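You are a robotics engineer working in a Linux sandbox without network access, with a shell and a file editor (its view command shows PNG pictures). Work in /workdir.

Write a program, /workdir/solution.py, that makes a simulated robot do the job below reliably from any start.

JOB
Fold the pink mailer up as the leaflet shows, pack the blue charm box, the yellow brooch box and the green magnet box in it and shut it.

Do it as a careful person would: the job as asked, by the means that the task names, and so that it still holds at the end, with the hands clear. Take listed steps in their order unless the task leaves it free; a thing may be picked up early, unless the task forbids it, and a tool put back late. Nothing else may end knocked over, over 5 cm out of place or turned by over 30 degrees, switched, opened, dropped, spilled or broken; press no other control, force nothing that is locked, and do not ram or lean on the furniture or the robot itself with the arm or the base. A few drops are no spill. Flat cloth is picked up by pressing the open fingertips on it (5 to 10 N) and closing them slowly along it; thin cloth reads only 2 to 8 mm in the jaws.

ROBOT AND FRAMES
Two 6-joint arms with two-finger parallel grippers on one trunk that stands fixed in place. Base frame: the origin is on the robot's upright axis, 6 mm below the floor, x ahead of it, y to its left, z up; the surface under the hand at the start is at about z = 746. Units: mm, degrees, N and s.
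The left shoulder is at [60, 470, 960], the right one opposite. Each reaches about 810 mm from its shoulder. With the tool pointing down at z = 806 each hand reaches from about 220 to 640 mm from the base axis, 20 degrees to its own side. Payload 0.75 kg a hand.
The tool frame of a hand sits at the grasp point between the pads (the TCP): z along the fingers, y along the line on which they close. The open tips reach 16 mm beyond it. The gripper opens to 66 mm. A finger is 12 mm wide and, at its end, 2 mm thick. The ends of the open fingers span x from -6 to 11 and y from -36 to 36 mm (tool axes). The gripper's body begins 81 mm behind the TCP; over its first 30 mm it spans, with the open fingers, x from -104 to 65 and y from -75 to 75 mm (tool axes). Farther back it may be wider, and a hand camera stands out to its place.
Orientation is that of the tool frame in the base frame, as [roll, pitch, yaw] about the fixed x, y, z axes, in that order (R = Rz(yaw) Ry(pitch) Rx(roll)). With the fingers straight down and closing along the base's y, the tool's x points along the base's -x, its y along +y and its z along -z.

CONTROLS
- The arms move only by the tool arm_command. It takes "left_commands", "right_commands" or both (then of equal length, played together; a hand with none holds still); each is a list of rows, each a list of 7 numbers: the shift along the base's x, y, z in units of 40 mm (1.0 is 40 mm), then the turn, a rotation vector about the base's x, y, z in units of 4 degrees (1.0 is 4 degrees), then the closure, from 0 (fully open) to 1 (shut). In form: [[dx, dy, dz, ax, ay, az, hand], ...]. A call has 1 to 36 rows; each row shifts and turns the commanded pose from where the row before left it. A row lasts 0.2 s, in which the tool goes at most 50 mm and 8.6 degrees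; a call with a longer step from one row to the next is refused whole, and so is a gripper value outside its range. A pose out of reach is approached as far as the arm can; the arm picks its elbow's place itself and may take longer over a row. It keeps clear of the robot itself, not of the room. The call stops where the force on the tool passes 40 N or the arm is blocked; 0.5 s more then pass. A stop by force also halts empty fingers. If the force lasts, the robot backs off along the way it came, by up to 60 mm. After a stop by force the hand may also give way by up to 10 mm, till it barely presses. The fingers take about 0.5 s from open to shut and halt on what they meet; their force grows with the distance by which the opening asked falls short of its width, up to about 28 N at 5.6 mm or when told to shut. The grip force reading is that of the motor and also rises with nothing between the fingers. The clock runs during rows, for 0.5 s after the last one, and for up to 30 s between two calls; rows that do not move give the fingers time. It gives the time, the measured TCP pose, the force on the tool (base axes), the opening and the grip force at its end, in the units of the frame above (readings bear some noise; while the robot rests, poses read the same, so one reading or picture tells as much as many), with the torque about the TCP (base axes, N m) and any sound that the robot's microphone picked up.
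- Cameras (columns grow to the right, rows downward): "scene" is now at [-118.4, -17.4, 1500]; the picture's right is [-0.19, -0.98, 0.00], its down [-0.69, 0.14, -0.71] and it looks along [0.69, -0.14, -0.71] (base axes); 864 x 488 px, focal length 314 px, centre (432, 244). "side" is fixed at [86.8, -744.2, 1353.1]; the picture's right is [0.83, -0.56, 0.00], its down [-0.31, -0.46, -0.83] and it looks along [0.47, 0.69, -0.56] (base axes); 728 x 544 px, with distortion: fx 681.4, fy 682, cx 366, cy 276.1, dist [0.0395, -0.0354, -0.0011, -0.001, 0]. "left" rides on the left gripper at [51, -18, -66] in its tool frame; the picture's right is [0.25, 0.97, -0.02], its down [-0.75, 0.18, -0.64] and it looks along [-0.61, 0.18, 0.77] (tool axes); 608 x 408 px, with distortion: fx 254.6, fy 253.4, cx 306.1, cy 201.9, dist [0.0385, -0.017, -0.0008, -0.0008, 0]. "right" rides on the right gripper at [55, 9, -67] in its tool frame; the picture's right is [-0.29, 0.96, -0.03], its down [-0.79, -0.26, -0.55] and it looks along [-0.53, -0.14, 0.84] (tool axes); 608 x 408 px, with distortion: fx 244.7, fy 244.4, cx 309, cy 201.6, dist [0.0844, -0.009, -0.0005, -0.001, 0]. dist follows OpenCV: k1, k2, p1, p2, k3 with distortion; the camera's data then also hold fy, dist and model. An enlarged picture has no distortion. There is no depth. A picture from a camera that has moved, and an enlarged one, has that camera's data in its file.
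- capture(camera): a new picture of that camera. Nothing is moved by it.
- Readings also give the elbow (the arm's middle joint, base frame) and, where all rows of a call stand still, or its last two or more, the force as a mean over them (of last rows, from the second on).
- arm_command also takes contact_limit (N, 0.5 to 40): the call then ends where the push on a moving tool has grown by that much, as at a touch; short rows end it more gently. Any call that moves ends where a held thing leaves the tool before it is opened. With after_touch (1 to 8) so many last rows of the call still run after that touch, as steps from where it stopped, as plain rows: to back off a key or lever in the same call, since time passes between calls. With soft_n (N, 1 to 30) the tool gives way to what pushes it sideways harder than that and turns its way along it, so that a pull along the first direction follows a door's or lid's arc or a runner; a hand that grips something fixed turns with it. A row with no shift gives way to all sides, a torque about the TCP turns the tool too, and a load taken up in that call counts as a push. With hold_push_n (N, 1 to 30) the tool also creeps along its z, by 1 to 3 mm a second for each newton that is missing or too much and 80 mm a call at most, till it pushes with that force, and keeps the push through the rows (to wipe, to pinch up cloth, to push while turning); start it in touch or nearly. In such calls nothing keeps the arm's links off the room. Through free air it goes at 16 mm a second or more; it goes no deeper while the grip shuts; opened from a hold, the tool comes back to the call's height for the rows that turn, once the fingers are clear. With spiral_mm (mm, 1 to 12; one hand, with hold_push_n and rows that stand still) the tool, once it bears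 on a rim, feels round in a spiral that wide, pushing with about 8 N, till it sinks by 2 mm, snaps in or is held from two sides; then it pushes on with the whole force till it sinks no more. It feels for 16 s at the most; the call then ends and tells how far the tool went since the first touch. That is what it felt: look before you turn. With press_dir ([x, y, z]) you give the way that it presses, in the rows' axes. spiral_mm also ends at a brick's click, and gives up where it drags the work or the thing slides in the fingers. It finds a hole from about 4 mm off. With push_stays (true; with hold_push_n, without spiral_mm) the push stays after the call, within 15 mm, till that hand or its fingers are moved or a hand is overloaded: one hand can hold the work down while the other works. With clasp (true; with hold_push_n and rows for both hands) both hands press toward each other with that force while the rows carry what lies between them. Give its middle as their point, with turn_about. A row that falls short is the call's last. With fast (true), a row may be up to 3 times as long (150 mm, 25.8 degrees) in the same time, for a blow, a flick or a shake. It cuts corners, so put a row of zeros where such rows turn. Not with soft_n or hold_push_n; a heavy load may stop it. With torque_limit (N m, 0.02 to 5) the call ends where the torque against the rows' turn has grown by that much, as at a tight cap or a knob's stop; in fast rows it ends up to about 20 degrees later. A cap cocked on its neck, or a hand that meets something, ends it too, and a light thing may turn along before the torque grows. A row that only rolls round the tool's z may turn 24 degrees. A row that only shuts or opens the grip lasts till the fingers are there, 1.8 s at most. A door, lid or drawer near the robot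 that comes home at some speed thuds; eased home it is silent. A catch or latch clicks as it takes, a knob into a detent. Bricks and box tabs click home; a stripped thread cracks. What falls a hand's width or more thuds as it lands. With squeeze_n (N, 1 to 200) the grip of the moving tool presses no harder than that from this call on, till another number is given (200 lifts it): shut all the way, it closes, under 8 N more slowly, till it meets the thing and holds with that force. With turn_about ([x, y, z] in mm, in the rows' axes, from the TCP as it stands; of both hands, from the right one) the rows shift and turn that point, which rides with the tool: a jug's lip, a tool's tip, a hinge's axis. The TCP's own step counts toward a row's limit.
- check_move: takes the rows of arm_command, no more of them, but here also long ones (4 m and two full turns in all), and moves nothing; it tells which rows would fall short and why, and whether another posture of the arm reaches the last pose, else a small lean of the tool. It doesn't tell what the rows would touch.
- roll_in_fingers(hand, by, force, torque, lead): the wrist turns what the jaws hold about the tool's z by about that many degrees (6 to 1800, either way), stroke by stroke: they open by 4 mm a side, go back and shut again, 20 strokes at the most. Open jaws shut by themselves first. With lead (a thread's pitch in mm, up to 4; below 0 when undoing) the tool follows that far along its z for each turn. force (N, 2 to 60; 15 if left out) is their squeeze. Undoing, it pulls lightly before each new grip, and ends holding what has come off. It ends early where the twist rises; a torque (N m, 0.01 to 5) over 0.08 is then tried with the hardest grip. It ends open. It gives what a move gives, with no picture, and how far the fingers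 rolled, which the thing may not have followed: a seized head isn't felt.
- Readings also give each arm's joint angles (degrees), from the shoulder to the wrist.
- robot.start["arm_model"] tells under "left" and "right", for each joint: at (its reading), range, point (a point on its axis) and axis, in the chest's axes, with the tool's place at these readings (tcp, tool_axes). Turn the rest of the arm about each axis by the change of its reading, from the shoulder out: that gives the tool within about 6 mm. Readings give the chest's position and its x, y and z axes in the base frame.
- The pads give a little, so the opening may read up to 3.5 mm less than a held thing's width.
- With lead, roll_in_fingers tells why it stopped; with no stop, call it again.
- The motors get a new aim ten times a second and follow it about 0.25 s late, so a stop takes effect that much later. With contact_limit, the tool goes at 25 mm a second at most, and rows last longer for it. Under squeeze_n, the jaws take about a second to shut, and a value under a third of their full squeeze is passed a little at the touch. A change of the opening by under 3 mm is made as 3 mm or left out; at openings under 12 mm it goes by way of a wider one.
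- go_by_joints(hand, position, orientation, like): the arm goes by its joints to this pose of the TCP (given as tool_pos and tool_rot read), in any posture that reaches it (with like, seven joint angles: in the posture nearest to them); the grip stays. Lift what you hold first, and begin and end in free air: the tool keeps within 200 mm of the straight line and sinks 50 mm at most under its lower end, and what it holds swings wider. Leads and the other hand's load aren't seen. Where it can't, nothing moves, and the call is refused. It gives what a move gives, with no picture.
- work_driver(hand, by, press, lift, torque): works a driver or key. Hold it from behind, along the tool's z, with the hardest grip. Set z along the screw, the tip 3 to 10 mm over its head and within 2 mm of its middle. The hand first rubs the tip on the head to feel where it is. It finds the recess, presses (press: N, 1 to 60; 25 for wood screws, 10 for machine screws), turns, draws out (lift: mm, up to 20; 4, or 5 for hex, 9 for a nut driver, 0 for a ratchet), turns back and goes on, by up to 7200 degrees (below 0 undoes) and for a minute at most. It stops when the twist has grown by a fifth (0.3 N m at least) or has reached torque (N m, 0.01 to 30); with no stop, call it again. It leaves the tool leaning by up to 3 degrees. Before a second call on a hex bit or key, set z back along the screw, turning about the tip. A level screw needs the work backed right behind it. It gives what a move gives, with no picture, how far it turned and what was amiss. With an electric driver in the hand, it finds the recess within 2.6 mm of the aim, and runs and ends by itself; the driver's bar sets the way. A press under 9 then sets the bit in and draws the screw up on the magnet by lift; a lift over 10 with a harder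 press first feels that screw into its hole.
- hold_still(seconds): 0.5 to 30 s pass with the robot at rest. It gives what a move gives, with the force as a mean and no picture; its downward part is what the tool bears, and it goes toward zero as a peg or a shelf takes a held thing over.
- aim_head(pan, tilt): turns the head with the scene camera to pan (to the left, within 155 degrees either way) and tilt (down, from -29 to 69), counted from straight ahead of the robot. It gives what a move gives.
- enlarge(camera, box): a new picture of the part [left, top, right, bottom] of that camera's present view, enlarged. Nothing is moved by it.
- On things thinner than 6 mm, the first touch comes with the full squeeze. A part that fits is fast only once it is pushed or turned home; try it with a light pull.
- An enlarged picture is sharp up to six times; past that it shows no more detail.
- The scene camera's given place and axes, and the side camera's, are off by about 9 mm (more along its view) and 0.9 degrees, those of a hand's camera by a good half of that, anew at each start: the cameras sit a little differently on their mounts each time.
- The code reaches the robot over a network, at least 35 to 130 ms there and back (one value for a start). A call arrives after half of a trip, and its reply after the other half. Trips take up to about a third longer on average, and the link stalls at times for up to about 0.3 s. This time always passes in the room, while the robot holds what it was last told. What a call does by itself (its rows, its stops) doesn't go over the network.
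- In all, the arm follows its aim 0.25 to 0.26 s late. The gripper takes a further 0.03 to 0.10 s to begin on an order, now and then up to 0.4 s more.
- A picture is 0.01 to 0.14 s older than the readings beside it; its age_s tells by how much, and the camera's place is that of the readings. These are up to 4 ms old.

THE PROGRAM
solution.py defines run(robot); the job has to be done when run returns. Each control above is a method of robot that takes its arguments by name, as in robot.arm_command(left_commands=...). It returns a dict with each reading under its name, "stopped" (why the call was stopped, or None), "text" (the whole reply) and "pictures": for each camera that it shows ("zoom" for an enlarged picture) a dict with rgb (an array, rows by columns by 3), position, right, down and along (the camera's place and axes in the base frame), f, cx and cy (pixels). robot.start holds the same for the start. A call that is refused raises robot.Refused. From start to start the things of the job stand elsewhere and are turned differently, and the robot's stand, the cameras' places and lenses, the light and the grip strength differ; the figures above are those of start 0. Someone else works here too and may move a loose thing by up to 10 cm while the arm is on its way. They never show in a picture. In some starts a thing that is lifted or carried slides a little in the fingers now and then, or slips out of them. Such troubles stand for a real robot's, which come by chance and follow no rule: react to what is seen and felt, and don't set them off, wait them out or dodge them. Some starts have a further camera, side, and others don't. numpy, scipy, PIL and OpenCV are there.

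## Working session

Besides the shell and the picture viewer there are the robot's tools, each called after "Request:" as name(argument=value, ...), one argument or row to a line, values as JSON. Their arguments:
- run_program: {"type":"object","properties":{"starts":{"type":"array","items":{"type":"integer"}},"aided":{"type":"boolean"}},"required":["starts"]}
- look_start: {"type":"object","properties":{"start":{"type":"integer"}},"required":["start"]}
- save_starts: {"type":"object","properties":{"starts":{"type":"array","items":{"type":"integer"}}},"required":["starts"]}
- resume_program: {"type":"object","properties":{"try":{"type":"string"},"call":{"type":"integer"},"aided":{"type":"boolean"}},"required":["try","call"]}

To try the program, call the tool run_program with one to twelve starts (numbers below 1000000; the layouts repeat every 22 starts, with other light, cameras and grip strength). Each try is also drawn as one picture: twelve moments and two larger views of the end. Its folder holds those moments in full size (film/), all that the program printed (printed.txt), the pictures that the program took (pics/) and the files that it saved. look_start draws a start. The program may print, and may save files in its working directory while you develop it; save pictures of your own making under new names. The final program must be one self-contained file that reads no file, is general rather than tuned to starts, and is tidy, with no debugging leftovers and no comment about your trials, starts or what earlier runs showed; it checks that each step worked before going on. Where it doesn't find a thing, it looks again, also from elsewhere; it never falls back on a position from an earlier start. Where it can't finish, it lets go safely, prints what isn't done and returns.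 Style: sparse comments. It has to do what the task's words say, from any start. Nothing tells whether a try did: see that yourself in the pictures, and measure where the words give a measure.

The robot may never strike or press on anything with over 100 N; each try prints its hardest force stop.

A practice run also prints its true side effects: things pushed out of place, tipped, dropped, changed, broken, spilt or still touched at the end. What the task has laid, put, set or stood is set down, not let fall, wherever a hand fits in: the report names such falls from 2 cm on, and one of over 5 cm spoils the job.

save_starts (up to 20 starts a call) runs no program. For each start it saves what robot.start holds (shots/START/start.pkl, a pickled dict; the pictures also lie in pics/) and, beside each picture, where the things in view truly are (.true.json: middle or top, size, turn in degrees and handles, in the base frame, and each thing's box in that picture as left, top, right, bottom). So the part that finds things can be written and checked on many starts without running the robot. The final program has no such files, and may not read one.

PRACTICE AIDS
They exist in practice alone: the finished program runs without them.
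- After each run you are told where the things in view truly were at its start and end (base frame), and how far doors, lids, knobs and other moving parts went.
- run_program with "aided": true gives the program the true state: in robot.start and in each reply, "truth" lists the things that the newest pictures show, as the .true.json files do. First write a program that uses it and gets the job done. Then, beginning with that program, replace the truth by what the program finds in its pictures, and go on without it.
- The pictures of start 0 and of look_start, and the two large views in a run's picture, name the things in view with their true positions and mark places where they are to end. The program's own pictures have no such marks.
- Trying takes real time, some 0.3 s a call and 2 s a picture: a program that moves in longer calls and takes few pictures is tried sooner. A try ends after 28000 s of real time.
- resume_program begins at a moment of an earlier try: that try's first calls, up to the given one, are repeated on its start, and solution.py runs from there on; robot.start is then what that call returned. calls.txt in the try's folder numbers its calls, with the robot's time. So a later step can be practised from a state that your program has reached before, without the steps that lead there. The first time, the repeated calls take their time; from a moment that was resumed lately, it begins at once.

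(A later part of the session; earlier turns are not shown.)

```bash
cd /workdir && cat src/c_box.py src/d_plan.py
```

```text
# ---------------------------------------------------------------- the mailer

SIDES = {1: "left", -1: "right"}
ENDS = {1: "back", -1: "front"}


class Panel:
    """One panel of the blank. Its crease runs through origin, across the direction out."""

    def __init__(self, parent, origin, out, outline):
        self.parent, self.origin, self.out = parent, vec(*origin, 0), out
        self.axis = np.cross(out, Z)
        hull = cv2.convexHull(np.float32(outline))[:, 0].astype(float)
        self.outline = np.c_[hull, np.zeros(len(hull))]
        self.length = ((self.outline - self.origin) @ out).max()
        grid = np.mgrid[tuple(slice(a + 2, b, 5) for a, b in zip(hull.min(0), hull.max(0)))].reshape(2, -1).T
        inner = [(u, v, 0) for u, v in grid if cv2.pointPolygonTest(np.float32(hull), (u, v), False) > 0]
        rim = [np.linspace(a, b, int(np.linalg.norm(b - a) / 4) + 2)
               for a, b in zip(self.outline, np.roll(self.outline, 1, axis=0))]
        self.cloud = np.concatenate([inner] + rim)


def make_panels():
    """The flat blank: x runs from the middle of its bottom towards the lid, y to the left."""
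    def across(*half):
        return [(u, s * v) for u, v in half for s in SIDES]

    panels = {"bottom": Panel(None, (0, 0), X, across((-56.5, 93.3), (56.5, 93.3))),
              "front wall": Panel("bottom", (-56.5, 0), -X, across((-56.5, 90.5), (-119.5, 90.5))),
              "back wall": Panel("bottom", (56.5, 0), X, across((56.5, 90.5), (119.5, 90.5))),
              "lid": Panel("back wall", (119.5, 0), X, across((119.5, 83), (229.3, 83))),
              "tuck flap": Panel("lid", (229.3, 0), X, across((229.3, 77.5), (269, 77.5), (281, 72.5), (286, 60)))}
    ear = [(60, 89.8), (117.4, 89.8), (115.5, 118), (101.6, 142.6), (64, 142.6)]
    wing = [(123.5, 82), (128, 101.8), (140.6, 116.4), (155.2, 127.8), (168.8, 136.2), (203.8, 136.2), (222.6, 82)]
    for s, side in SIDES.items():
        for name, parent, outline in (
                ("front ear", "front wall", [(-u, v) for u, v in ear]),
                ("back ear", "back wall", ear),
                ("outer wall", "bottom", [(-58, 93.3), (58, 93.3), (58, 156.3), (-58, 156.3)]),
                ("wall top", side + " outer wall", [(-58, 156.3), (58, 156.3), (54, 163.2), (-54, 163.2)]),
                ("inner wall", side + " wall top", [(-53.9, 163.2), (53.9, 163.2), (50.9, 224.3), (-50.9, 224.3)]),
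                ("lid wing", "lid", wing)):
            panels[f"{side} {name}"] = Panel(parent, (0, s * outline[0][1]), s * Y, [(u, s * v) for u, v in outline])
    return panels


PANELS = make_panels()


class Mailer:
    """The mailer's place on the table and the angles of its creases."""

    def __init__(self, place, angles=None):
        self.place = place
        self.angles = {name: 0.0 for name in list(PANELS)[1:]} | (angles or {})
        self.frames = {"bottom": compose(place, (Z * BOARD / 2, np.eye(3)))}

    def __getitem__(self, name):
        return self.angles[name]

    def bent(self, angles):
        return Mailer(self.place, self.angles | angles)

    def moved(self, place):
        return Mailer(place, self.angles)

    def shifted(self, x, y, swing):
        return self.moved((self.place[0] + (x, y, 0), rz(self.heading + swing)))

    def frame(self, name):
        """Takes points of a panel from the flat blank to the world."""
        if name not in self.frames:
            panel = PANELS[name]
            R = about(panel.axis, self[name])
            self.frames[name] = compose(self.frame(panel.parent), (panel.origin - R @ panel.origin, R))
        return self.frames[name]

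    def at(self, name, *point):
        return apply(self.frame(name), point)

    def normal(self, name):
        """The way that a panel's inner face looks."""
        return self.frame(name)[1][:, 2]

    def cloud(self, names=PANELS):
        return np.concatenate([apply(self.frame(name), PANELS[name].cloud) for name in names])

    def corners(self):
        return np.concatenate([apply(self.frame(name), panel.outline) for name, panel in PANELS.items()])

    @property
    def heading(self):
        return bearing(self.place[1][1, 0], self.place[1][0, 0])


# ---------------------------------------------------------------- planning

DECK_FRONT, DECK_TOP = 182, 850  # base frame
AMPLE, TOO_DEAR = 70, 350
# One moment of a motion: the poses to choose from, and the mailer's shape then.
Key = namedtuple("Key", "p R gap mailer push cost", defaults=(np.zeros(3), 0.0))
Price = namedtuple("Price", "cost joints gap")


class Clutter:
    """How far each spot of the table lies from the sharp edges of the things on it."""
    CORNER, STEP, SHAPE, HEIGHT = vec(60, -900), 3, (260, 520), 18

    def __init__(self):
        self.marks = np.zeros(self.SHAPE, np.uint8)
        self.eye = self.map = None

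    def look(self, view, mailer):
        level = np.log(view.rgb + 20)
        edges = np.abs(blur(level, 0.9) - blur(level, 2.2)).mean(axis=2)
        marks = np.uint8(edges > np.clip(2.5 * np.median(edges), 0.017, 0.03))
        _, labels, stats, _ = cv2.connectedComponentsWithStats(marks)
        marks &= stats[labels, cv2.CC_STAT_AREA] > 120
        pixels = view.grid(self.CORNER, self.SHAPE, self.STEP, 4)
        self.marks = np.where(view.inside(pixels), sample(marks, pixels), self.marks)
        self.eye = view.frame[0]
        self.erase(*(mailer.cloud([name]) for name in PANELS))

    def erase(self, *bodies):
        self.marks, eye = self.marks.copy(), self.eye
        for points in bodies:
            hull = cv2.convexHull(self.cells(eye + (points - eye) * (eye[2] - 4) / (eye[2] - points[:, 2:]))[:, ::-1].copy())
            cv2.polylines(cv2.fillConvexPoly(self.marks, hull, 0), [hull], True, 0, 5)
        self.map = cv2.distanceTransform(1 - self.marks, cv2.DIST_L2, 3) * self.STEP
        return self

    def cells(self, points):
        return np.int32(np.clip((points[..., :2] - self.CORNER) / self.STEP + 0.5, 0, np.subtract(self.SHAPE, 1)))

    def room(self, points):
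        cells = self.cells(points)
        return np.hypot(self.map[cells[..., 0], cells[..., 1]], np.clip(points[..., 2] - self.HEIGHT, 0, None))


def way_of(key, i):
    return Way(np.broadcast_to(key.p, key.R.shape[:2])[i], key.R[i], key.gap, key.push)


def fan(axis, step=6):
    """All hand orientations that close along this axis."""
    z = unit(np.cross(axis, vec(0.3, 0.5, 0.8)))
    z = unit(axis * axis[2] - Z + 1e-6 * z)
    R = about(axis, np.arange(0, 360, step)) @ np.column_stack([np.cross(axis, z), axis, z])
    return np.concatenate([R, R @ rz(180)])


def hand_balls(arm, gap):
    """The hand as balls: centre, radius and the clearance wished for."""
    balls = []
    for back in (7, 13, 20, 28, 37, 47, 59, 73):
        r, y = 0.75 + 0.167 * back, gap / 2 + 1.25 + 0.27 * min(back, 66)
        for x in np.linspace(r - 5.2 - 0.367 * min(back, 68), 5.2 + 0.23 * back - r, 3):
            balls += [(x, s * y, -back, r, back / 7 - 3) for s in (1, -1)]
    balls += [(-3.5, y, -102, 18, 10) for y in range(-60, 61, 20)]
    balls += [(-16, 0, -124, 28, 12), (-60, 0, -133, 26, 12), (-96, 0, -133, 27, 12), (50, 14 * arm.side, -96, 15, 10),
              (0, 0, -170, 36, 15), (0, 0, -212, 38, 15)]
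    return np.array(balls + [(x, 0, -4, 24, 10) for x in (-20, 20) if arm.loaded])


def arm_balls(arm, q, gap):
    balls = hand_balls(arm, gap)
    p, R, _, places = chain(q + arm.zeros, arm.side)
    hand = p[..., None, :] + (balls[:, :3] + TIP) @ np.swapaxes(R, -1, -2)
    t = vec(0.17, 0.34, 0.5)[:, None]
    forearm = places[..., 3:4, :] * (1 - t) + places[..., 2:3, :] * t
    return (apply(arm.base, np.concatenate([hand, forearm], -2)),
            np.r_[balls[:, 3], 32, 32, 32], np.r_[balls[:, 4], 15, 15, 15])


def deck_room(arm, points):
    x, _, z = np.moveaxis(apply(invert(arm.base), points), -1, 0)
    return np.maximum(x - DECK_FRONT, z - DECK_TOP) - arm.wary


def awkwardness(q):
    return 0.25 * np.clip(12 - joint_margin(q), 0, None) ** 2 + 0.02 * np.clip(25 - np.abs(q[..., 4]), 0, None) ** 3


def line(a, b):
    """Small steps between two postures. Where the wrist is straight, only its bend changes."""
    if a[4] * b[4] < 0 and a[3] != b[3]:
        middle = a + (b - a) * a[4] / (a[4] - b[4])
        bend = np.eye(6)[4] * 12 * np.sign(a[4])
        return np.concatenate([line(a, middle + bend), line(middle + bend, middle - bend), line(middle - bend, b)])
    return np.linspace(a, b, int((np.abs(b - a) / [1.2, 1.2, 1.2, 3, 3, 5]).max()) + 2)


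class Bench:
    """Both arms and what they have to keep clear of.

    An action is a generator: it first yields the Price of its motion, and moves only when it is resumed.
    """

    def __init__(self, robot):
        self.robot = robot
        self.left, self.right = Arm(robot, "left"), Arm(robot, "right")
        self.left.partner, self.right.partner = self.right, self.left
        self.mailer = self.held = None
        self.spare = 0  # degrees that a plan has to keep from the joints' ends
        self.clutter, self.locked, self.items = Clutter(), set(), {}

    def surroundings(self, arm, mailer):
        other = self.left if arm is self.right else self.right
        centres, radii, _ = arm_balls(other, other.goal, other.gap)
        rays = unit(np.random.default_rng(0).normal(size=(40, 3)))
        skin = (centres[:, None] + (radii[:, None, None] * 1.3 + 6) * rays).reshape(-1, 3)
        return cKDTree(np.r_[skin, mailer.cloud()], balanced_tree=False)

    def crowding(self, arm, q, gap, tree, least=-9):
        """By how much each ball comes too near to anything."""
        centres, radii, wished = arm_balls(arm, q, gap)
        x, y, z = np.moveaxis(centres, -1, 0)
        room = np.min([tree.query(centres, eps=0.05, distance_upper_bound=55)[0] - BOARD / 2,
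                       z + 2, self.clutter.room(centres), deck_room(arm, centres),
                       np.maximum(np.hypot(x - arm.shoulder[0], y - arm.shoulder[1]) - 90, z - 250)], axis=0)
        return np.clip(np.maximum(wished, least) + radii - room, 0, None)

    def choose(self, arm, keys):
        """Makes one choice of pose that suits all the keys. Returns a function from a key to its Way."""
        q = np.array([arm.inverse(key.p, key.R) for key in keys])
        jumps = np.abs(np.diff(q, axis=0)).max((0, 2))
        costs = np.where((joint_margin(q) > self.spare) & (jumps < 100), awkwardness(q) + keys[0].cost, np.inf)
        for cost, key, joints in zip(costs, keys, q):
            if key.push.any():  # near its shoulder an arm is too stiff to press gently
                cost += np.clip(300 - np.linalg.norm((key.p - arm.shoulder)[..., :2], axis=-1), 0, None) ** 2 / 40
                command = joints + arm.servo.give(joints, key.push)
                centres, radii, _ = arm_balls(arm, command - arm.zeros, key.gap)
                cost += 20 * np.clip(2 - joint_margin(command), 0, None) ** 2
                cost += 2 * np.clip(16 - (deck_room(arm, centres) - radii).min(-1), 0, None) ** 2
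        for t in np.argsort(np.arange(len(keys)) % 5):
            usable = np.flatnonzero(costs.max(0) < TOO_DEAR)
            if len(usable):
                short = self.crowding(arm, q[t, usable], keys[t].gap, self.surroundings(arm, keys[t].mailer)) ** 2
                costs[t, usable] += short.max(-1) + 0.1 * short.sum(-1)
        motion = (np.diff(q, axis=0) ** 2).sum((0, 2)) / 200 + ((q[0] - arm.goal) ** 2).sum(1) / 5000
        best = (costs.sum(0) + motion + 1e6 * (costs.max(0) >= TOO_DEAR)).argmin()
        yield Price(costs[:, best].max(), q[-1, best], keys[-1].gap)
        log_plan(self, arm, keys, [best] * len(keys), costs[:, best])
        return lambda key: way_of(key, best)

    @staticmethod
    def cheapest(actions):
        """The first of these actions that has ample room, else the least cramped one; and its price."""
        priced = []
        for action in actions:
            price = next(action)
            priced.append((price.cost + 15 * len(priced), action, price))
            if price.cost < AMPLE:
                break
        return min(priced, key=lambda entry: entry[0])[1:]

    def do(self, *actions):
        action, price = self.cheapest(actions)
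        if price.cost >= TOO_DEAR:
            raise OutOfReach("the hand has no clear way")
        next(action, None)

    def travel(self, arm, way):
        """Goes by the joints through free air, round whatever is in the way."""
        goal, gap = arm.inverse(way.p, way.R), arm.gap if way.gap is None else way.gap
        for _ in range(4):
            arm.play(self.route(arm, goal, gap), 180, True)
            if np.abs(arm.joints - goal).max() < 20 and np.linalg.norm(arm.pose[0] - way.p) < 14:
                return
            log('   miss', arm.joints, goal, arm.pose[0] - way.p, arm.reply[arm.name + '_force'])
        raise Trouble(f"the {arm.name} hand does not get to its aim")

    def route(self, arm, goal, gap):
        """Steps of joint angles, opening and push. The opening changes on the first leg."""
        start, tree, rng = arm.goal, self.surroundings(arm, self.mailer), np.random.default_rng(0)

        def shortage(a, b):
            gaps = {gap, arm.gap if b is start else gap}
            return np.max([self.crowding(arm, line(a, b), g, tree, 14).max(-1) for g in gaps], axis=0)

        def price(a, b):
            short = shortage(a, b)
            return 5 + (1 + 2 * short ** 2 + 20 * np.clip(short - 6, 0, None) ** 2 + awkwardness(line(a, b)) / 20).sum()

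        nodes, prices, tight = [start, goal], np.zeros((0, 0)), None
        for count in (2, 20, 32, 44):
            for i, t in enumerate(np.resize([0, 1, 0.5, 0, 1, 0.25, 0.75], 120)):
                if len(nodes) >= count:
                    break
                if count == 20:
                    p, R = arm.forward(start + (goal - start) * t)
                    aside = rng.uniform([-70, -70, 20], [30, 70, 170]) * (i > 1) - R[:, 2] * rng.uniform(20, 50)
                else:
                    (p, R), aside = arm.forward(tight), rng.uniform([-70, -70, -40], [70, 70, 90])
                q = arm.inverse(p + aside, R)
                if joint_margin(q) > 0 and shortage(q, q).max() < 3:
                    nodes.append(q)
            known, prices = len(prices), np.pad(prices, (0, len(nodes) - len(prices)))
            for i in range(known, len(nodes)):
                prices[i, :i] = [price(nodes[i], b) for b in nodes[:i]]
            before = dijkstra(prices, directed=False, indices=1, return_predecessors=True)[1]
            steps, i, extra = [], 0, np.r_[arm.gap, arm.push]
            while i != 1:
                leg = line(nodes[i], nodes[before[i]])
                steps.extend(np.c_[leg, np.linspace(extra, vec(gap, 0, 0, 0), len(leg))])
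                i, extra = before[i], steps[-1][6:]
            steps = np.array(steps)
            short = self.crowding(arm, steps[:, :6], gap, tree, 14).max(-1)
            tight = steps[short.argmax(), :6]
            if short.max() < max(short[0], short[-1], 2) + 2:
                break
        log_travel(self, arm, steps[:, :6], gap, tree)
        return steps
```

```bash
cd /workdir && cat src/f_fold.py
```

```text
# ---------------------------------------------------------------- handling card

def tilt_of(R):
    return np.degrees(np.arccos(np.clip(-R[..., 2, 2], -1, 1)))


def shifted(key, by, **changes):
    return key._replace(p=key.p + by, push=np.zeros(3), **changes)


def backed(key, distance, **changes):
    return shifted(key, -distance * key.R[..., 2], **changes)


def leaning(closing, pointing, leans):
    """Hand orientations that close along one axis, each both ways round, and what their lean costs."""
    R = about(closing, leans) @ np.column_stack([np.cross(closing, pointing), closing, pointing])
    return np.concatenate([R, R @ rz(180)]), np.tile(leans, 2) ** 2 / 300


def between(rows, step=12):
    """Fills in rows of numbers so that none changes by more than a step."""
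    rows = np.array(rows, float).reshape(len(rows), -1)
    parts = [np.linspace(a, b, int(np.abs(b - a).max() / step) + 2)[1:] for a, b in zip(rows, rows[1:])]
    return np.concatenate([rows[:1]] + parts)


def sprung(rest, bent):
    """The angle to which a crease springs back."""
    return 0.6 * bent if bent > rest else min(rest, bent + max(12, 0.4 * (rest - bent)))


def side_panels(s):
    return [f"{SIDES[s]} {part}" for part in ("outer wall", "wall top", "inner wall")]


class Folder(Bench):
    def shapes(self, names, rows):
        return [self.mailer.bent(dict(zip(names, row))) for row in between(rows)]

    def hold(self, s):
        """The left hand pins side s to the table: by its flat strip, else by its wall.

        The fingers lie across that wall until the lid needs the room.
        """
        m, arm = self.mailer, self.left
        if s in self.locked:
            u, height, gap, inward = -22, 66.5, 50, 0.15
            spots, over, tilt, force = ([(91, 0)], 0, 36, 17) if self.items else ([(89, 0)], 18, 62, 20)
        else:
            u, height, gap, inward, over, tilt, force = 0, BOARD, OPEN, 0, 0, 45, 22
            spots = [(v, t) for v in (183, 193, 203, 211) for t in range(-36, 37, 6)]
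        R = np.concatenate([fan(rz(t) @ m.place[1] @ X) for _, t in spots])
        v, t = np.repeat(spots, len(R) // len(spots), axis=0).T
        cost = (v - v[0]) / 4 + np.abs(t) / 10 + 1e3 * (v + 33 * cs(np.abs(t))[1] > 219)
        p = apply(m.place, np.c_[0 * v + u, s * v, 0 * v + height])
        key = Key(p + over * R[..., 2] + (5.2 + over / 4) * np.sign(R[:, 2, :1]) * R[..., 0], R, gap, m,
                  -force * m.place[1] @ (Z + s * inward * Y), cost + np.abs(tilt_of(R) - tilt) * (0.2 + 4 * inward))
        keys = [shifted(key, 45 * Z), shifted(key, 10 * Z), shifted(key, 0 * Z), key]
        ways = list(map((yield from self.choose(arm, keys)), keys))
        self.approach(arm, ways[0])
        arm.move(ways[1:2], 50, True)
        arm.move([ways[2], ways[3]._replace(push=key.push / 2)], 25)
        felt = np.linalg.norm(arm.reply["left_force"])
        arm.move([ways[3]._replace(push=key.push * np.clip(14.5 / felt, 0.5, 1))], 25)
        self.held = s
        log('   hold', felt, np.int_(arm.reply['left_force']), arm.pose[0] - ways[3].p)

    def approach(self, arm, way):
        self.travel(arm, way)

    def rest(self, arm):
        """Takes a hand out of the way and out of the view."""
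        p = vec(330, -480 * arm.side, 250)
        if np.linalg.norm(arm.aim[0] - p) > 70:
            roll = np.clip(arm.goal[5], -120, 120) - arm.inverse(p, DOWN)[5]
            self.travel(arm, Way(p, DOWN @ rz(arm.side * roll)))

    def stand_back(self, above, pitch):
        """Turns the right hand's camera on the mailer, from the side or from above."""
        arm, middle = self.right, self.mailer.place[0] + 50 * Z
        sight = unit(vec(0, 0.05, -1) if above else vec(-0.1, 0.66, -0.75))
        R = ry(-bearing(sight[0], -sight[2])) @ rz(90) @ ry(pitch - bearing(sight[1], -sight[2])) @ DOWN
        p = middle - (220 if above else 300) * sight
        if np.linalg.norm(arm.aim[0] - p) > 30 or np.linalg.norm(rotvec(R @ arm.aim[1].T)) > 5 or arm.gap < OPEN:
            self.travel(arm, Way(p, R, OPEN))

    def let_go(self):
        if self.held:
            self.held = None
            self.left.shift(50 * Z)
            self.rest(self.left)

    def blocked(self, shape, shifts):
        """How badly the mailer would run into other things when shifted by each of these."""
        low = shape.cloud()[::5]
        room = self.clutter.room(low[low[:, 2] < 30] + shifts[:, None])
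        return (np.clip(1 - room / 12, 0, None) ** 2).sum(-1)

    def track(self, goal, swing):
        """The mailer's shapes on its way over the table, round the other things."""
        p, Q = self.mailer.place
        detours = np.mgrid[-120:121:10, -160:161:10, 0:1].reshape(3, -1).T
        shapes, detour = [self.mailer], np.zeros(3)
        for t in np.linspace(0, 1, 4 + int(abs(swing) / 12))[1:]:
            shape = self.mailer.moved((p + (goal - p) * t, rz(swing * t) @ Q))
            cost = self.blocked(shape, detours) + ((detours - detour) ** 2 + detours ** 2).sum(1) / 4000
            detour = detours[cost.argmin()] * (t < 1)
            shapes.append(shape.moved((shape.place[0] + detour, shape.place[1])))
        return shapes

    def drag(self, goal, swing):
        """Slides the flat blank with both fingertips pressed on one of its small panels."""
        arm, (R, cost) = self.right, leaning(X, -Z, np.arange(-40, 41, 5))
        spots = [(0, -126, 0), (0, -192, 2), (178, -106, 8), (0, 126, 4), (178, 106, 12)]
        u, v, extra = np.repeat(spots, len(R), axis=0).T
        R, cost = np.tile(R, (len(spots), 1, 1)), np.tile(cost, len(spots)) * 4 + extra
        tips = np.c_[u, v, BOARD + 5.2 * np.abs(R[:, 2, 0])]
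        shapes = self.track(goal, swing)
        leads = rz(np.linspace(0, np.clip(swing / 2, -20, 20), len(shapes)))  # the card turns less than the hand
        keys = [Key(apply(m.place, tips), lead @ m.place[1] @ R, OPEN, m, -14 * Z, cost) for m, lead in zip(shapes, leads)]
        keys = [shifted(keys[0], z * Z) for z in (45, 10, 0)] + keys + [shifted(keys[-1], z * Z) for z in (0, 45)]
        ways = list(map((yield from self.choose(arm, keys)), keys))
        self.approach(arm, ways[0])
        arm.move(ways[1:2], 50, True)
        arm.move([ways[2], ways[2]._replace(push=-7 * Z)], 25)
        higher = np.clip(arm.pose[0] - ways[2].p, -3, 3) * Z
        pulls = 4.5 * unit(np.gradient([way.p for way in ways[3:-2]], axis=0))
        arm.move([Way(way.p + higher, way.R, OPEN, way.push + pull) for way, pull in zip(ways[3:], pulls)], 35)
        log('   drag', np.degrees(arm.pose[1][2, 1]), arm.reply['right_force'], arm.pose[0] - ways[-3].p, apply(invert(self.mailer.place), ways[2].p))
        self.mailer = keys[-1].mailer
        arm.move([Way(*arm.pose), Way(arm.pose[0] + 45 * Z, arm.pose[1])], 50, True)

    def slide(self, goal, swing):
        """Takes the mailer by its front wall and slides it over the table."""
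        R, cost = leaning(X, -Z, np.arange(-45, 46, 5))
        spots = np.repeat([(-56.5, v, 44) for v in (-45, 45)], len(R), axis=0)
        keys = [Key(apply(m.place, spots), m.place[1] @ np.r_[R, R], BOARD, m, cost=np.r_[cost, cost])
                for m in self.track(goal, swing)]
        yield from self.stroke([backed(keys[0], d, gap=34) for d in (60, 40, 0)], keys, keys[-1:], 0.5, True)

    def prise(self, name, edge, angle, force=13, spans=(OPEN,), skew=0):
        """Pinches the flat card between an edge and a fingertip pressed on it, and rocks a panel up by that edge.

        A first, narrower pinch only feels for the edge, so that the second one can reach well over a slit.
        A skewed finger cannot sink into that slit.
        """
        m, arm, panel = self.mailer, self.right, PANELS[name]
        out, axis = (m.place[1] @ rz(skew) @ v for v in (panel.out, panel.axis))
        R, cost = leaning(out, -Z, np.arange(-30, 31, 3))
        edge = m.at(name, *edge, 0) * [1, 1, 0]

        def key(finger, x, z, tilt, down=0, gap=OPEN):
            T = about(axis, tilt)
            p = edge + out * x + z * Z - finger * T @ out * (gap + 1) / 2
            return Key(p, T @ R, gap, m.bent({name: max(tilt, m[name])}), -down * Z, 20 * cost)

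        def tip(finger):
            p, Q = arm.pose
            p = p + finger * Q[:, 1] * np.sign(Q[:, 1] @ out) * (arm.width + 1) / 2 - edge
            return p @ out, p[2]

        def go(speed, *keys, free=False):
            arm.move(map(pick, keys), speed, free)
            if VERB > 2 and speed < 5: log('     ', vec(*tip(1)), vec(*tip(-1)), arm.width, arm.reply['right_finger_force'], arm.reply['right_force'], 'wall', self.robot.T.get(name, {}).get('now'))

        pick = yield from self.choose(arm, [key(1, 4, 45, -7), key(1, 4, 0, -7), backed(key(-1, -63, 5, angle), 25)]
                                      + [key(-1, -63, 3, tilt, force) for tilt in np.linspace(angle, 0, 4)])
        self.approach(arm, pick(key(1, 4, 45, -7, 0, spans[0])))
        beside, slack, table = 3.5, 12, None
        for span in spans:
            go(40, key(1, beside, 20, -7, 0, span), free=True)
            for beside in beside + vec(0, 1.5, 4, 7):
                go(25, key(1, beside, 13, -7, 0, span), key(1, beside, 9, -7, 0, span), free=True)
                if table is None:
                    go(20, key(1, beside, 3, -7, 0, span), key(1, beside, 3, -7, 8, span))
                    table = tip(1)[1]
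                else:
                    go(20, key(1, beside, table + 1, -7, 0, span))
                go(20, key(1, beside, table, -7, 8, span))
                landed, table = tip(1)
                go(20, key(1, beside, table, -3, 8, span), key(-1, beside - span - 1, table + BOARD, 2, 11, span))
                x, card = tip(-1)
                if card > table + 1.3:
                    break
                table = None
            else:
                raise Trouble(f"the edge of the {name} cannot be felt")
            level = np.degrees((table + 0.9 - card) / span)
            for _ in range(4):
                go(20, *(key(-1, x, card, level, (12 if span < OPEN else force) - less, span) for less in (5, 0)))
                if abs(low := table + 0.8 - tip(1)[1]) < 0.5:
                    break
                level += np.degrees(low / span)
            arm.squeeze = 10
            arm.grip(span - slack)
            if VERB > 1 or 1: log('      gripped', table, landed, vec(*tip(1)), x, vec(*tip(-1)), arm.reply['right_finger_force'], arm.reply['right_force'])
            if span < OPEN:
                beside, slack = beside + tip(1)[0] + 1.5 - landed, 10
                arm.squeeze = 1  # opening the jaws under this push would jolt the arm
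                arm.shift(12 * Z)
                arm.squeeze = 200
        push = -force * (Z + out / 3)
        for tilt in np.linspace(1, angle, 8):
            go(5, key(-1, x, card, level + tilt, 0, arm.width)._replace(gap=OPEN - (10 if tilt < 20 else 13.5), push=push))
            push *= min(1, 33 / np.linalg.norm(arm.reply["right_force"]))
            arm.squeeze = 19
        log('      rocked', arm.width, arm.reply['right_finger_force'], np.int_(arm.reply['right_force']), self.robot.T.get(name, {}).get('now'))
        arm.squeeze = 200
        loose = key(-1, x, card, level + angle)
        go(40, loose, backed(loose, 25))

    def follow(self, ways, speed, tag):
        for i in range(0, len(ways), CHUNK):
            self.right.move(ways[i:i + CHUNK], speed)
            self.peek(tag)

    def stroke(self, coming, there, back, dwell, grip=False, slow=0):
        """Comes up to the card, leads it there (the last keys slowly), lets the crease set and leads it back."""
        arm = self.right
        leaving = [backed(back[-1], distance, gap=26 if grip else back[-1].gap) for distance in (0, 45)]
        pick = yield from self.choose(arm, coming + there + back + leaving)
        self.approach(arm, pick(coming[0]))
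        arm.move([pick(coming[1])], 50, True)
        arm.move(map(pick, coming[2:]), 35)
        if grip:
            arm.grip(0)
        self.peek("met")
        self.follow(list(map(pick, there[:len(there) - slow])), 60, "there")
        if slow:
            self.follow(list(map(pick, there[-slow:])), 2.5, "slow")
        self.robot.hold_still(seconds=dwell)
        self.peek("set")
        self.follow(list(map(pick, back)), 60, "back")
        self.mailer = back[-1].mailer
        arm.move(map(pick, leaving), 60)

    def bend(self, name, spot, pointing, leans, names, there, back, dwell=8, scoop=0, push=None):
        """Takes a panel by its faces and leads it there and back. A low one is first scooped up to an angle."""
        m, panel = self.mailer, PANELS[name]
        R, cost = leaning(Z, pointing, leans)
        edge = m.at(name, *vec(*spot, 0) + (panel.length - (vec(*spot, 0) - panel.origin) @ panel.out) * panel.out)
        low = scoop and m[name] < scoop and edge[2] < 90
        gap = 40 if low else 34

        def key(shape):
            return Key(shape.at(name, *spot, 0), shape.frame(name)[1] @ R, BOARD, shape, cost=cost)

        keys = list(map(key, self.shapes(names, [[scoop if low and n == name else m[n] for n in names]] + there)))
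        first = keys[0]
        coming = [backed(first, distance, gap=gap) for distance in (60, 40, 0)]
        if low:
            out, under = m.place[1] @ panel.out, min(edge[2], 20)
            raised = shifted(first, first.mailer.normal(name) * (gap - BOARD) / 2, gap=gap)
            outside = edge + 9 * out + (5 - under + 5.2 * np.abs(first.R[:, 2, :1])) * Z
            beside = shifted(raised, outside - first.p, mailer=m)
            coming = [shifted(beside, 35 * Z), shifted(beside, 10 * Z), beside,
                      shifted(beside, -(9 + under) * out), raised, first]
        if push:
            keys = [k._replace(push=-np.interp(k.mailer[names[0]], *push) * Z) for k in keys]
        back = list(map(key, self.shapes(names, there[-1:] + back)))
        yield from self.stroke(coming, keys, back, dwell, True, 2 * bool(push))

    def raise_front_wall(self, v):
        return self.bend("front wall", (-101, v), X, np.arange(-40, 41, 5), ["front wall"], [[128]], [[80]], 3, 70)

    def press_front_wall(self, v, most):
        """Folds the raised wall so far over that it springs back to upright."""
        name = "front wall"
        R = self.mailer.place[1] @ np.concatenate([
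            about(X, lean) @ ry(-tilt) @ rz(np.arange(0, 360, 30)) @ DOWN
            for lean in range(-30, 31, 15) for tilt in range(10, 61, 10)])

        def key(shape, clear=0):
            n = shape.normal(name)
            p = shape.at(name, -109, v, -BOARD / 2 - clear) - (np.abs(n @ R) @ vec(5.2, 2, 0))[:, None] * n
            return Key(p, R, 0, shape, -np.interp(shape[name], [125, 150], [0, 9]) * Z)

        yield from self.stroke([key(self.mailer, clear) for clear in (30, 12, 0)],
                               list(map(key, self.shapes([name], [self.mailer[name], most - 9, most]))),
                               [key(shape, 4) for shape in self.shapes([name], [most - 6, 86])], 7, slow=2)

    def fold_back_wall(self, most):
        """Leads the back wall by the lid, which is bent back out of the way by it."""
        names = ["back wall", "lid", "right lid wing"]
        rows = [(10, 14, 45), (45, 16, 45), (80, 12, 10), (102, 6, 0), (112, -20, 0), (140, -70, 0), (most, 68 - most, 0)]
        return self.bend(names[2], (182, -106), Y, np.arange(-40, 41, 5), names,
                         [row for row in rows if row[0] > self.mailer[names[0]]], [(125, -70, -5), (96, -50, -8)],
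                         7, 45, ([85, 102, 150], [2, 8, 10]))

    def fold_ear(self, s, end, most):
        names = [f"{ENDS[end]} wall", f"{SIDES[s]} {ENDS[end]} ear"]
        ear = self.mailer[names[1]]
        return self.bend(names[1], (98 * end, 124 * s), -end * X, s * end * np.arange(-30, 86, 5), names,
                         [(90, min(most, ear + 20)), (90, most)], [(92, sprung(ear, most))], 8 if most > 90 else 3)

    def raise_side(self, s):
        names = side_panels(s)
        return self.bend(names[2], (0, 198 * s), -s * Y, np.arange(-40, 41, 5), names,
                         [(max(20, self.mailer[names[0]]), 8, 42), (84, 9, 36)], [(50, 2, 22)], 4, 50)

    def roll_side(self, s):
        """One finger tips the inner wall over the ears; both then pinch it and draw its tabs down into the slots."""
        m, arm = self.mailer, self.right
        names, out, clicks = side_panels(s), s * m.place[1] @ Y, arm.clicks
        R, cost = leaning(out, -Z, np.arange(-30, 31, 5))

        def key(outer, top, inner, along, tilt):
            shape, T = m.bent(dict(zip(names, (outer, top, inner)))), about(np.cross(Z, out), tilt)
            tip = shape.at(names[2], 0, s * (163.2 + along), -BOARD / 2)
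            gap = min(OPEN, (m.at("bottom", 0, s * 95, 0) - tip) @ out + 2 * max(0, tilt + 3))
            return Key(tip + T @ out * gap / 2, T @ R, gap, shape, cost=3 * cost)

        rows = np.array([(47, 0, 22, 32, 55), (90, 4, 24, 32, 45), (90, 30, 30, 34, 28), (90, 60, 36, 41, 10),
                         (90, 95, 45, 50, -6), (90, 85, 75, 43, -6), (90, 70, 110, 42, -3)])
        now, totals = [m[n] for n in names], rows[:, :3].sum(1)
        first = now + [np.interp(sum(now), totals, column) for column in rows[:, 3:].T]
        keys = [key(*row) for row in between([first, *rows[totals > np.clip(sum(now), 100, 240)]], 10)]
        keys = [shifted(keys[0], d * (out if sum(now) < 150 else Z)) for d in (40, 18)] + keys
        leaving = [backed(keys[-1], d, gap=56) for d in (0, 50)]
        pick = yield from self.choose(arm, keys + leaving)
        self.travel(arm, pick(keys[0]))
        arm.move([pick(keys[1])], 50, True)
        self.follow(list(map(pick, keys[2:3] + keys[3:-8])), 40, "roll")
        self.follow(list(map(pick, keys[3:][-8:])), 20, "roll")
        arm.grip(0)
        self.peek("pinched")
        pinch = keys[-1]._replace(gap=0)
        if arm.width > 13:  # the tabs have caught on the floor
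            arm.move([pick(key(90, 70, 110, 42, 8)._replace(p=pinch.p, gap=0)), pick(pinch)])
        for arm.squeeze, down, push in ((6, 2, 6), (9, 5, 13), (12, 8, 20)):
            if arm.clicks < clicks + 2:
                arm.move([pick(pinch._replace(p=pinch.p - down * Z, push=-push * Z))], 10)
                self.peek("pushed")
        if arm.clicks >= clicks + 2:
            self.locked.add(s)
        arm.squeeze, self.mailer = 200, pinch.mailer
        arm.move([Way(*arm.pose, 56), pick(leaving[-1])], 60)

    def fold_wing(self, s, most):
        """Towards the end of this stroke the hand presses the flap back."""
        names, flap = [f"{SIDES[s]} lid wing", "tuck flap"], self.mailer["tuck flap"]
        rows = [(angle, flap if angle < 125 else -55) for angle in (min(most, 124), min(most, 126), most)]
        return self.bend(names[0], (192, 120 * s), -X, s * np.arange(15, 61, 5), names,
                         rows, rows[1::-1] + [(sprung(self.mailer[names[0]], most), flap)])

    def fold_flap(self, s, most):
        return self.bend("tuck flap", (268, 30 * s), -X, s * np.arange(0, 61, 5), ["tuck flap"], [[most]], [[most * 0.6]])

    def shut(self):
        """One finger pushes the lid over while the other steers its flap behind the front wall."""
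        m, arm = self.mailer, self.right
        ahead = -m.place[1] @ X
        R, cost = leaning(ahead, -Z, np.arange(-40, 41, 5))

        def key(lid, flap, tilt, gap):
            shape, T = m.bent({"lid": lid, "tuck flap": flap}), about(np.cross(ahead, Z), tilt)
            tip = shape.at("lid", np.interp(lid, [-35, 0, 25], [218, 205, 180]), 0, -BOARD / 2)
            return Key(tip + T @ ahead * (gap + 2) / 2, T @ R, gap, shape, cost=cost)

        flap, lid = m["tuck flap"], np.clip(m["lid"], 30, 56)
        tipping, tucking = ([key(*row) for row in between(rows)] for rows in (
            [(m["lid"], flap, 40, 0), (lid, flap, 102 - lid, 0), (lid, flap, 102 - lid, OPEN),
             (lid, flap, 66 - lid, OPEN), (lid, 118, 46 - lid, 46)],
            [(lid + 3, 124, 43 - lid, 41), (60, 124, -14, 41), (72, 118, -12, 43), (74, 110, -6, 52), (77, 100, 16, 54), (90, 90, 8, 52)]))
        keys = [shifted(tipping[0], -d * m.normal("lid") + d * Z / 2) for d in (30, 14)] + tipping + tucking
        away = shifted(keys[-1], 60 * Z)
        pick = yield from self.choose(arm, keys + [away])
        self.travel(arm, pick(keys[0]))
        arm.move([pick(keys[1])], 50, True)
        self.follow(list(map(pick, tipping)), 40, "tip")
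        self.follow(list(map(pick, tucking)), 40, "tuck")
        arm.move([pick(keys[-1]._replace(push=-9 * Z))])
        self.robot.hold_still(seconds=10)
        self.mailer = away.mailer
        arm.move([pick(away)], 40)
```

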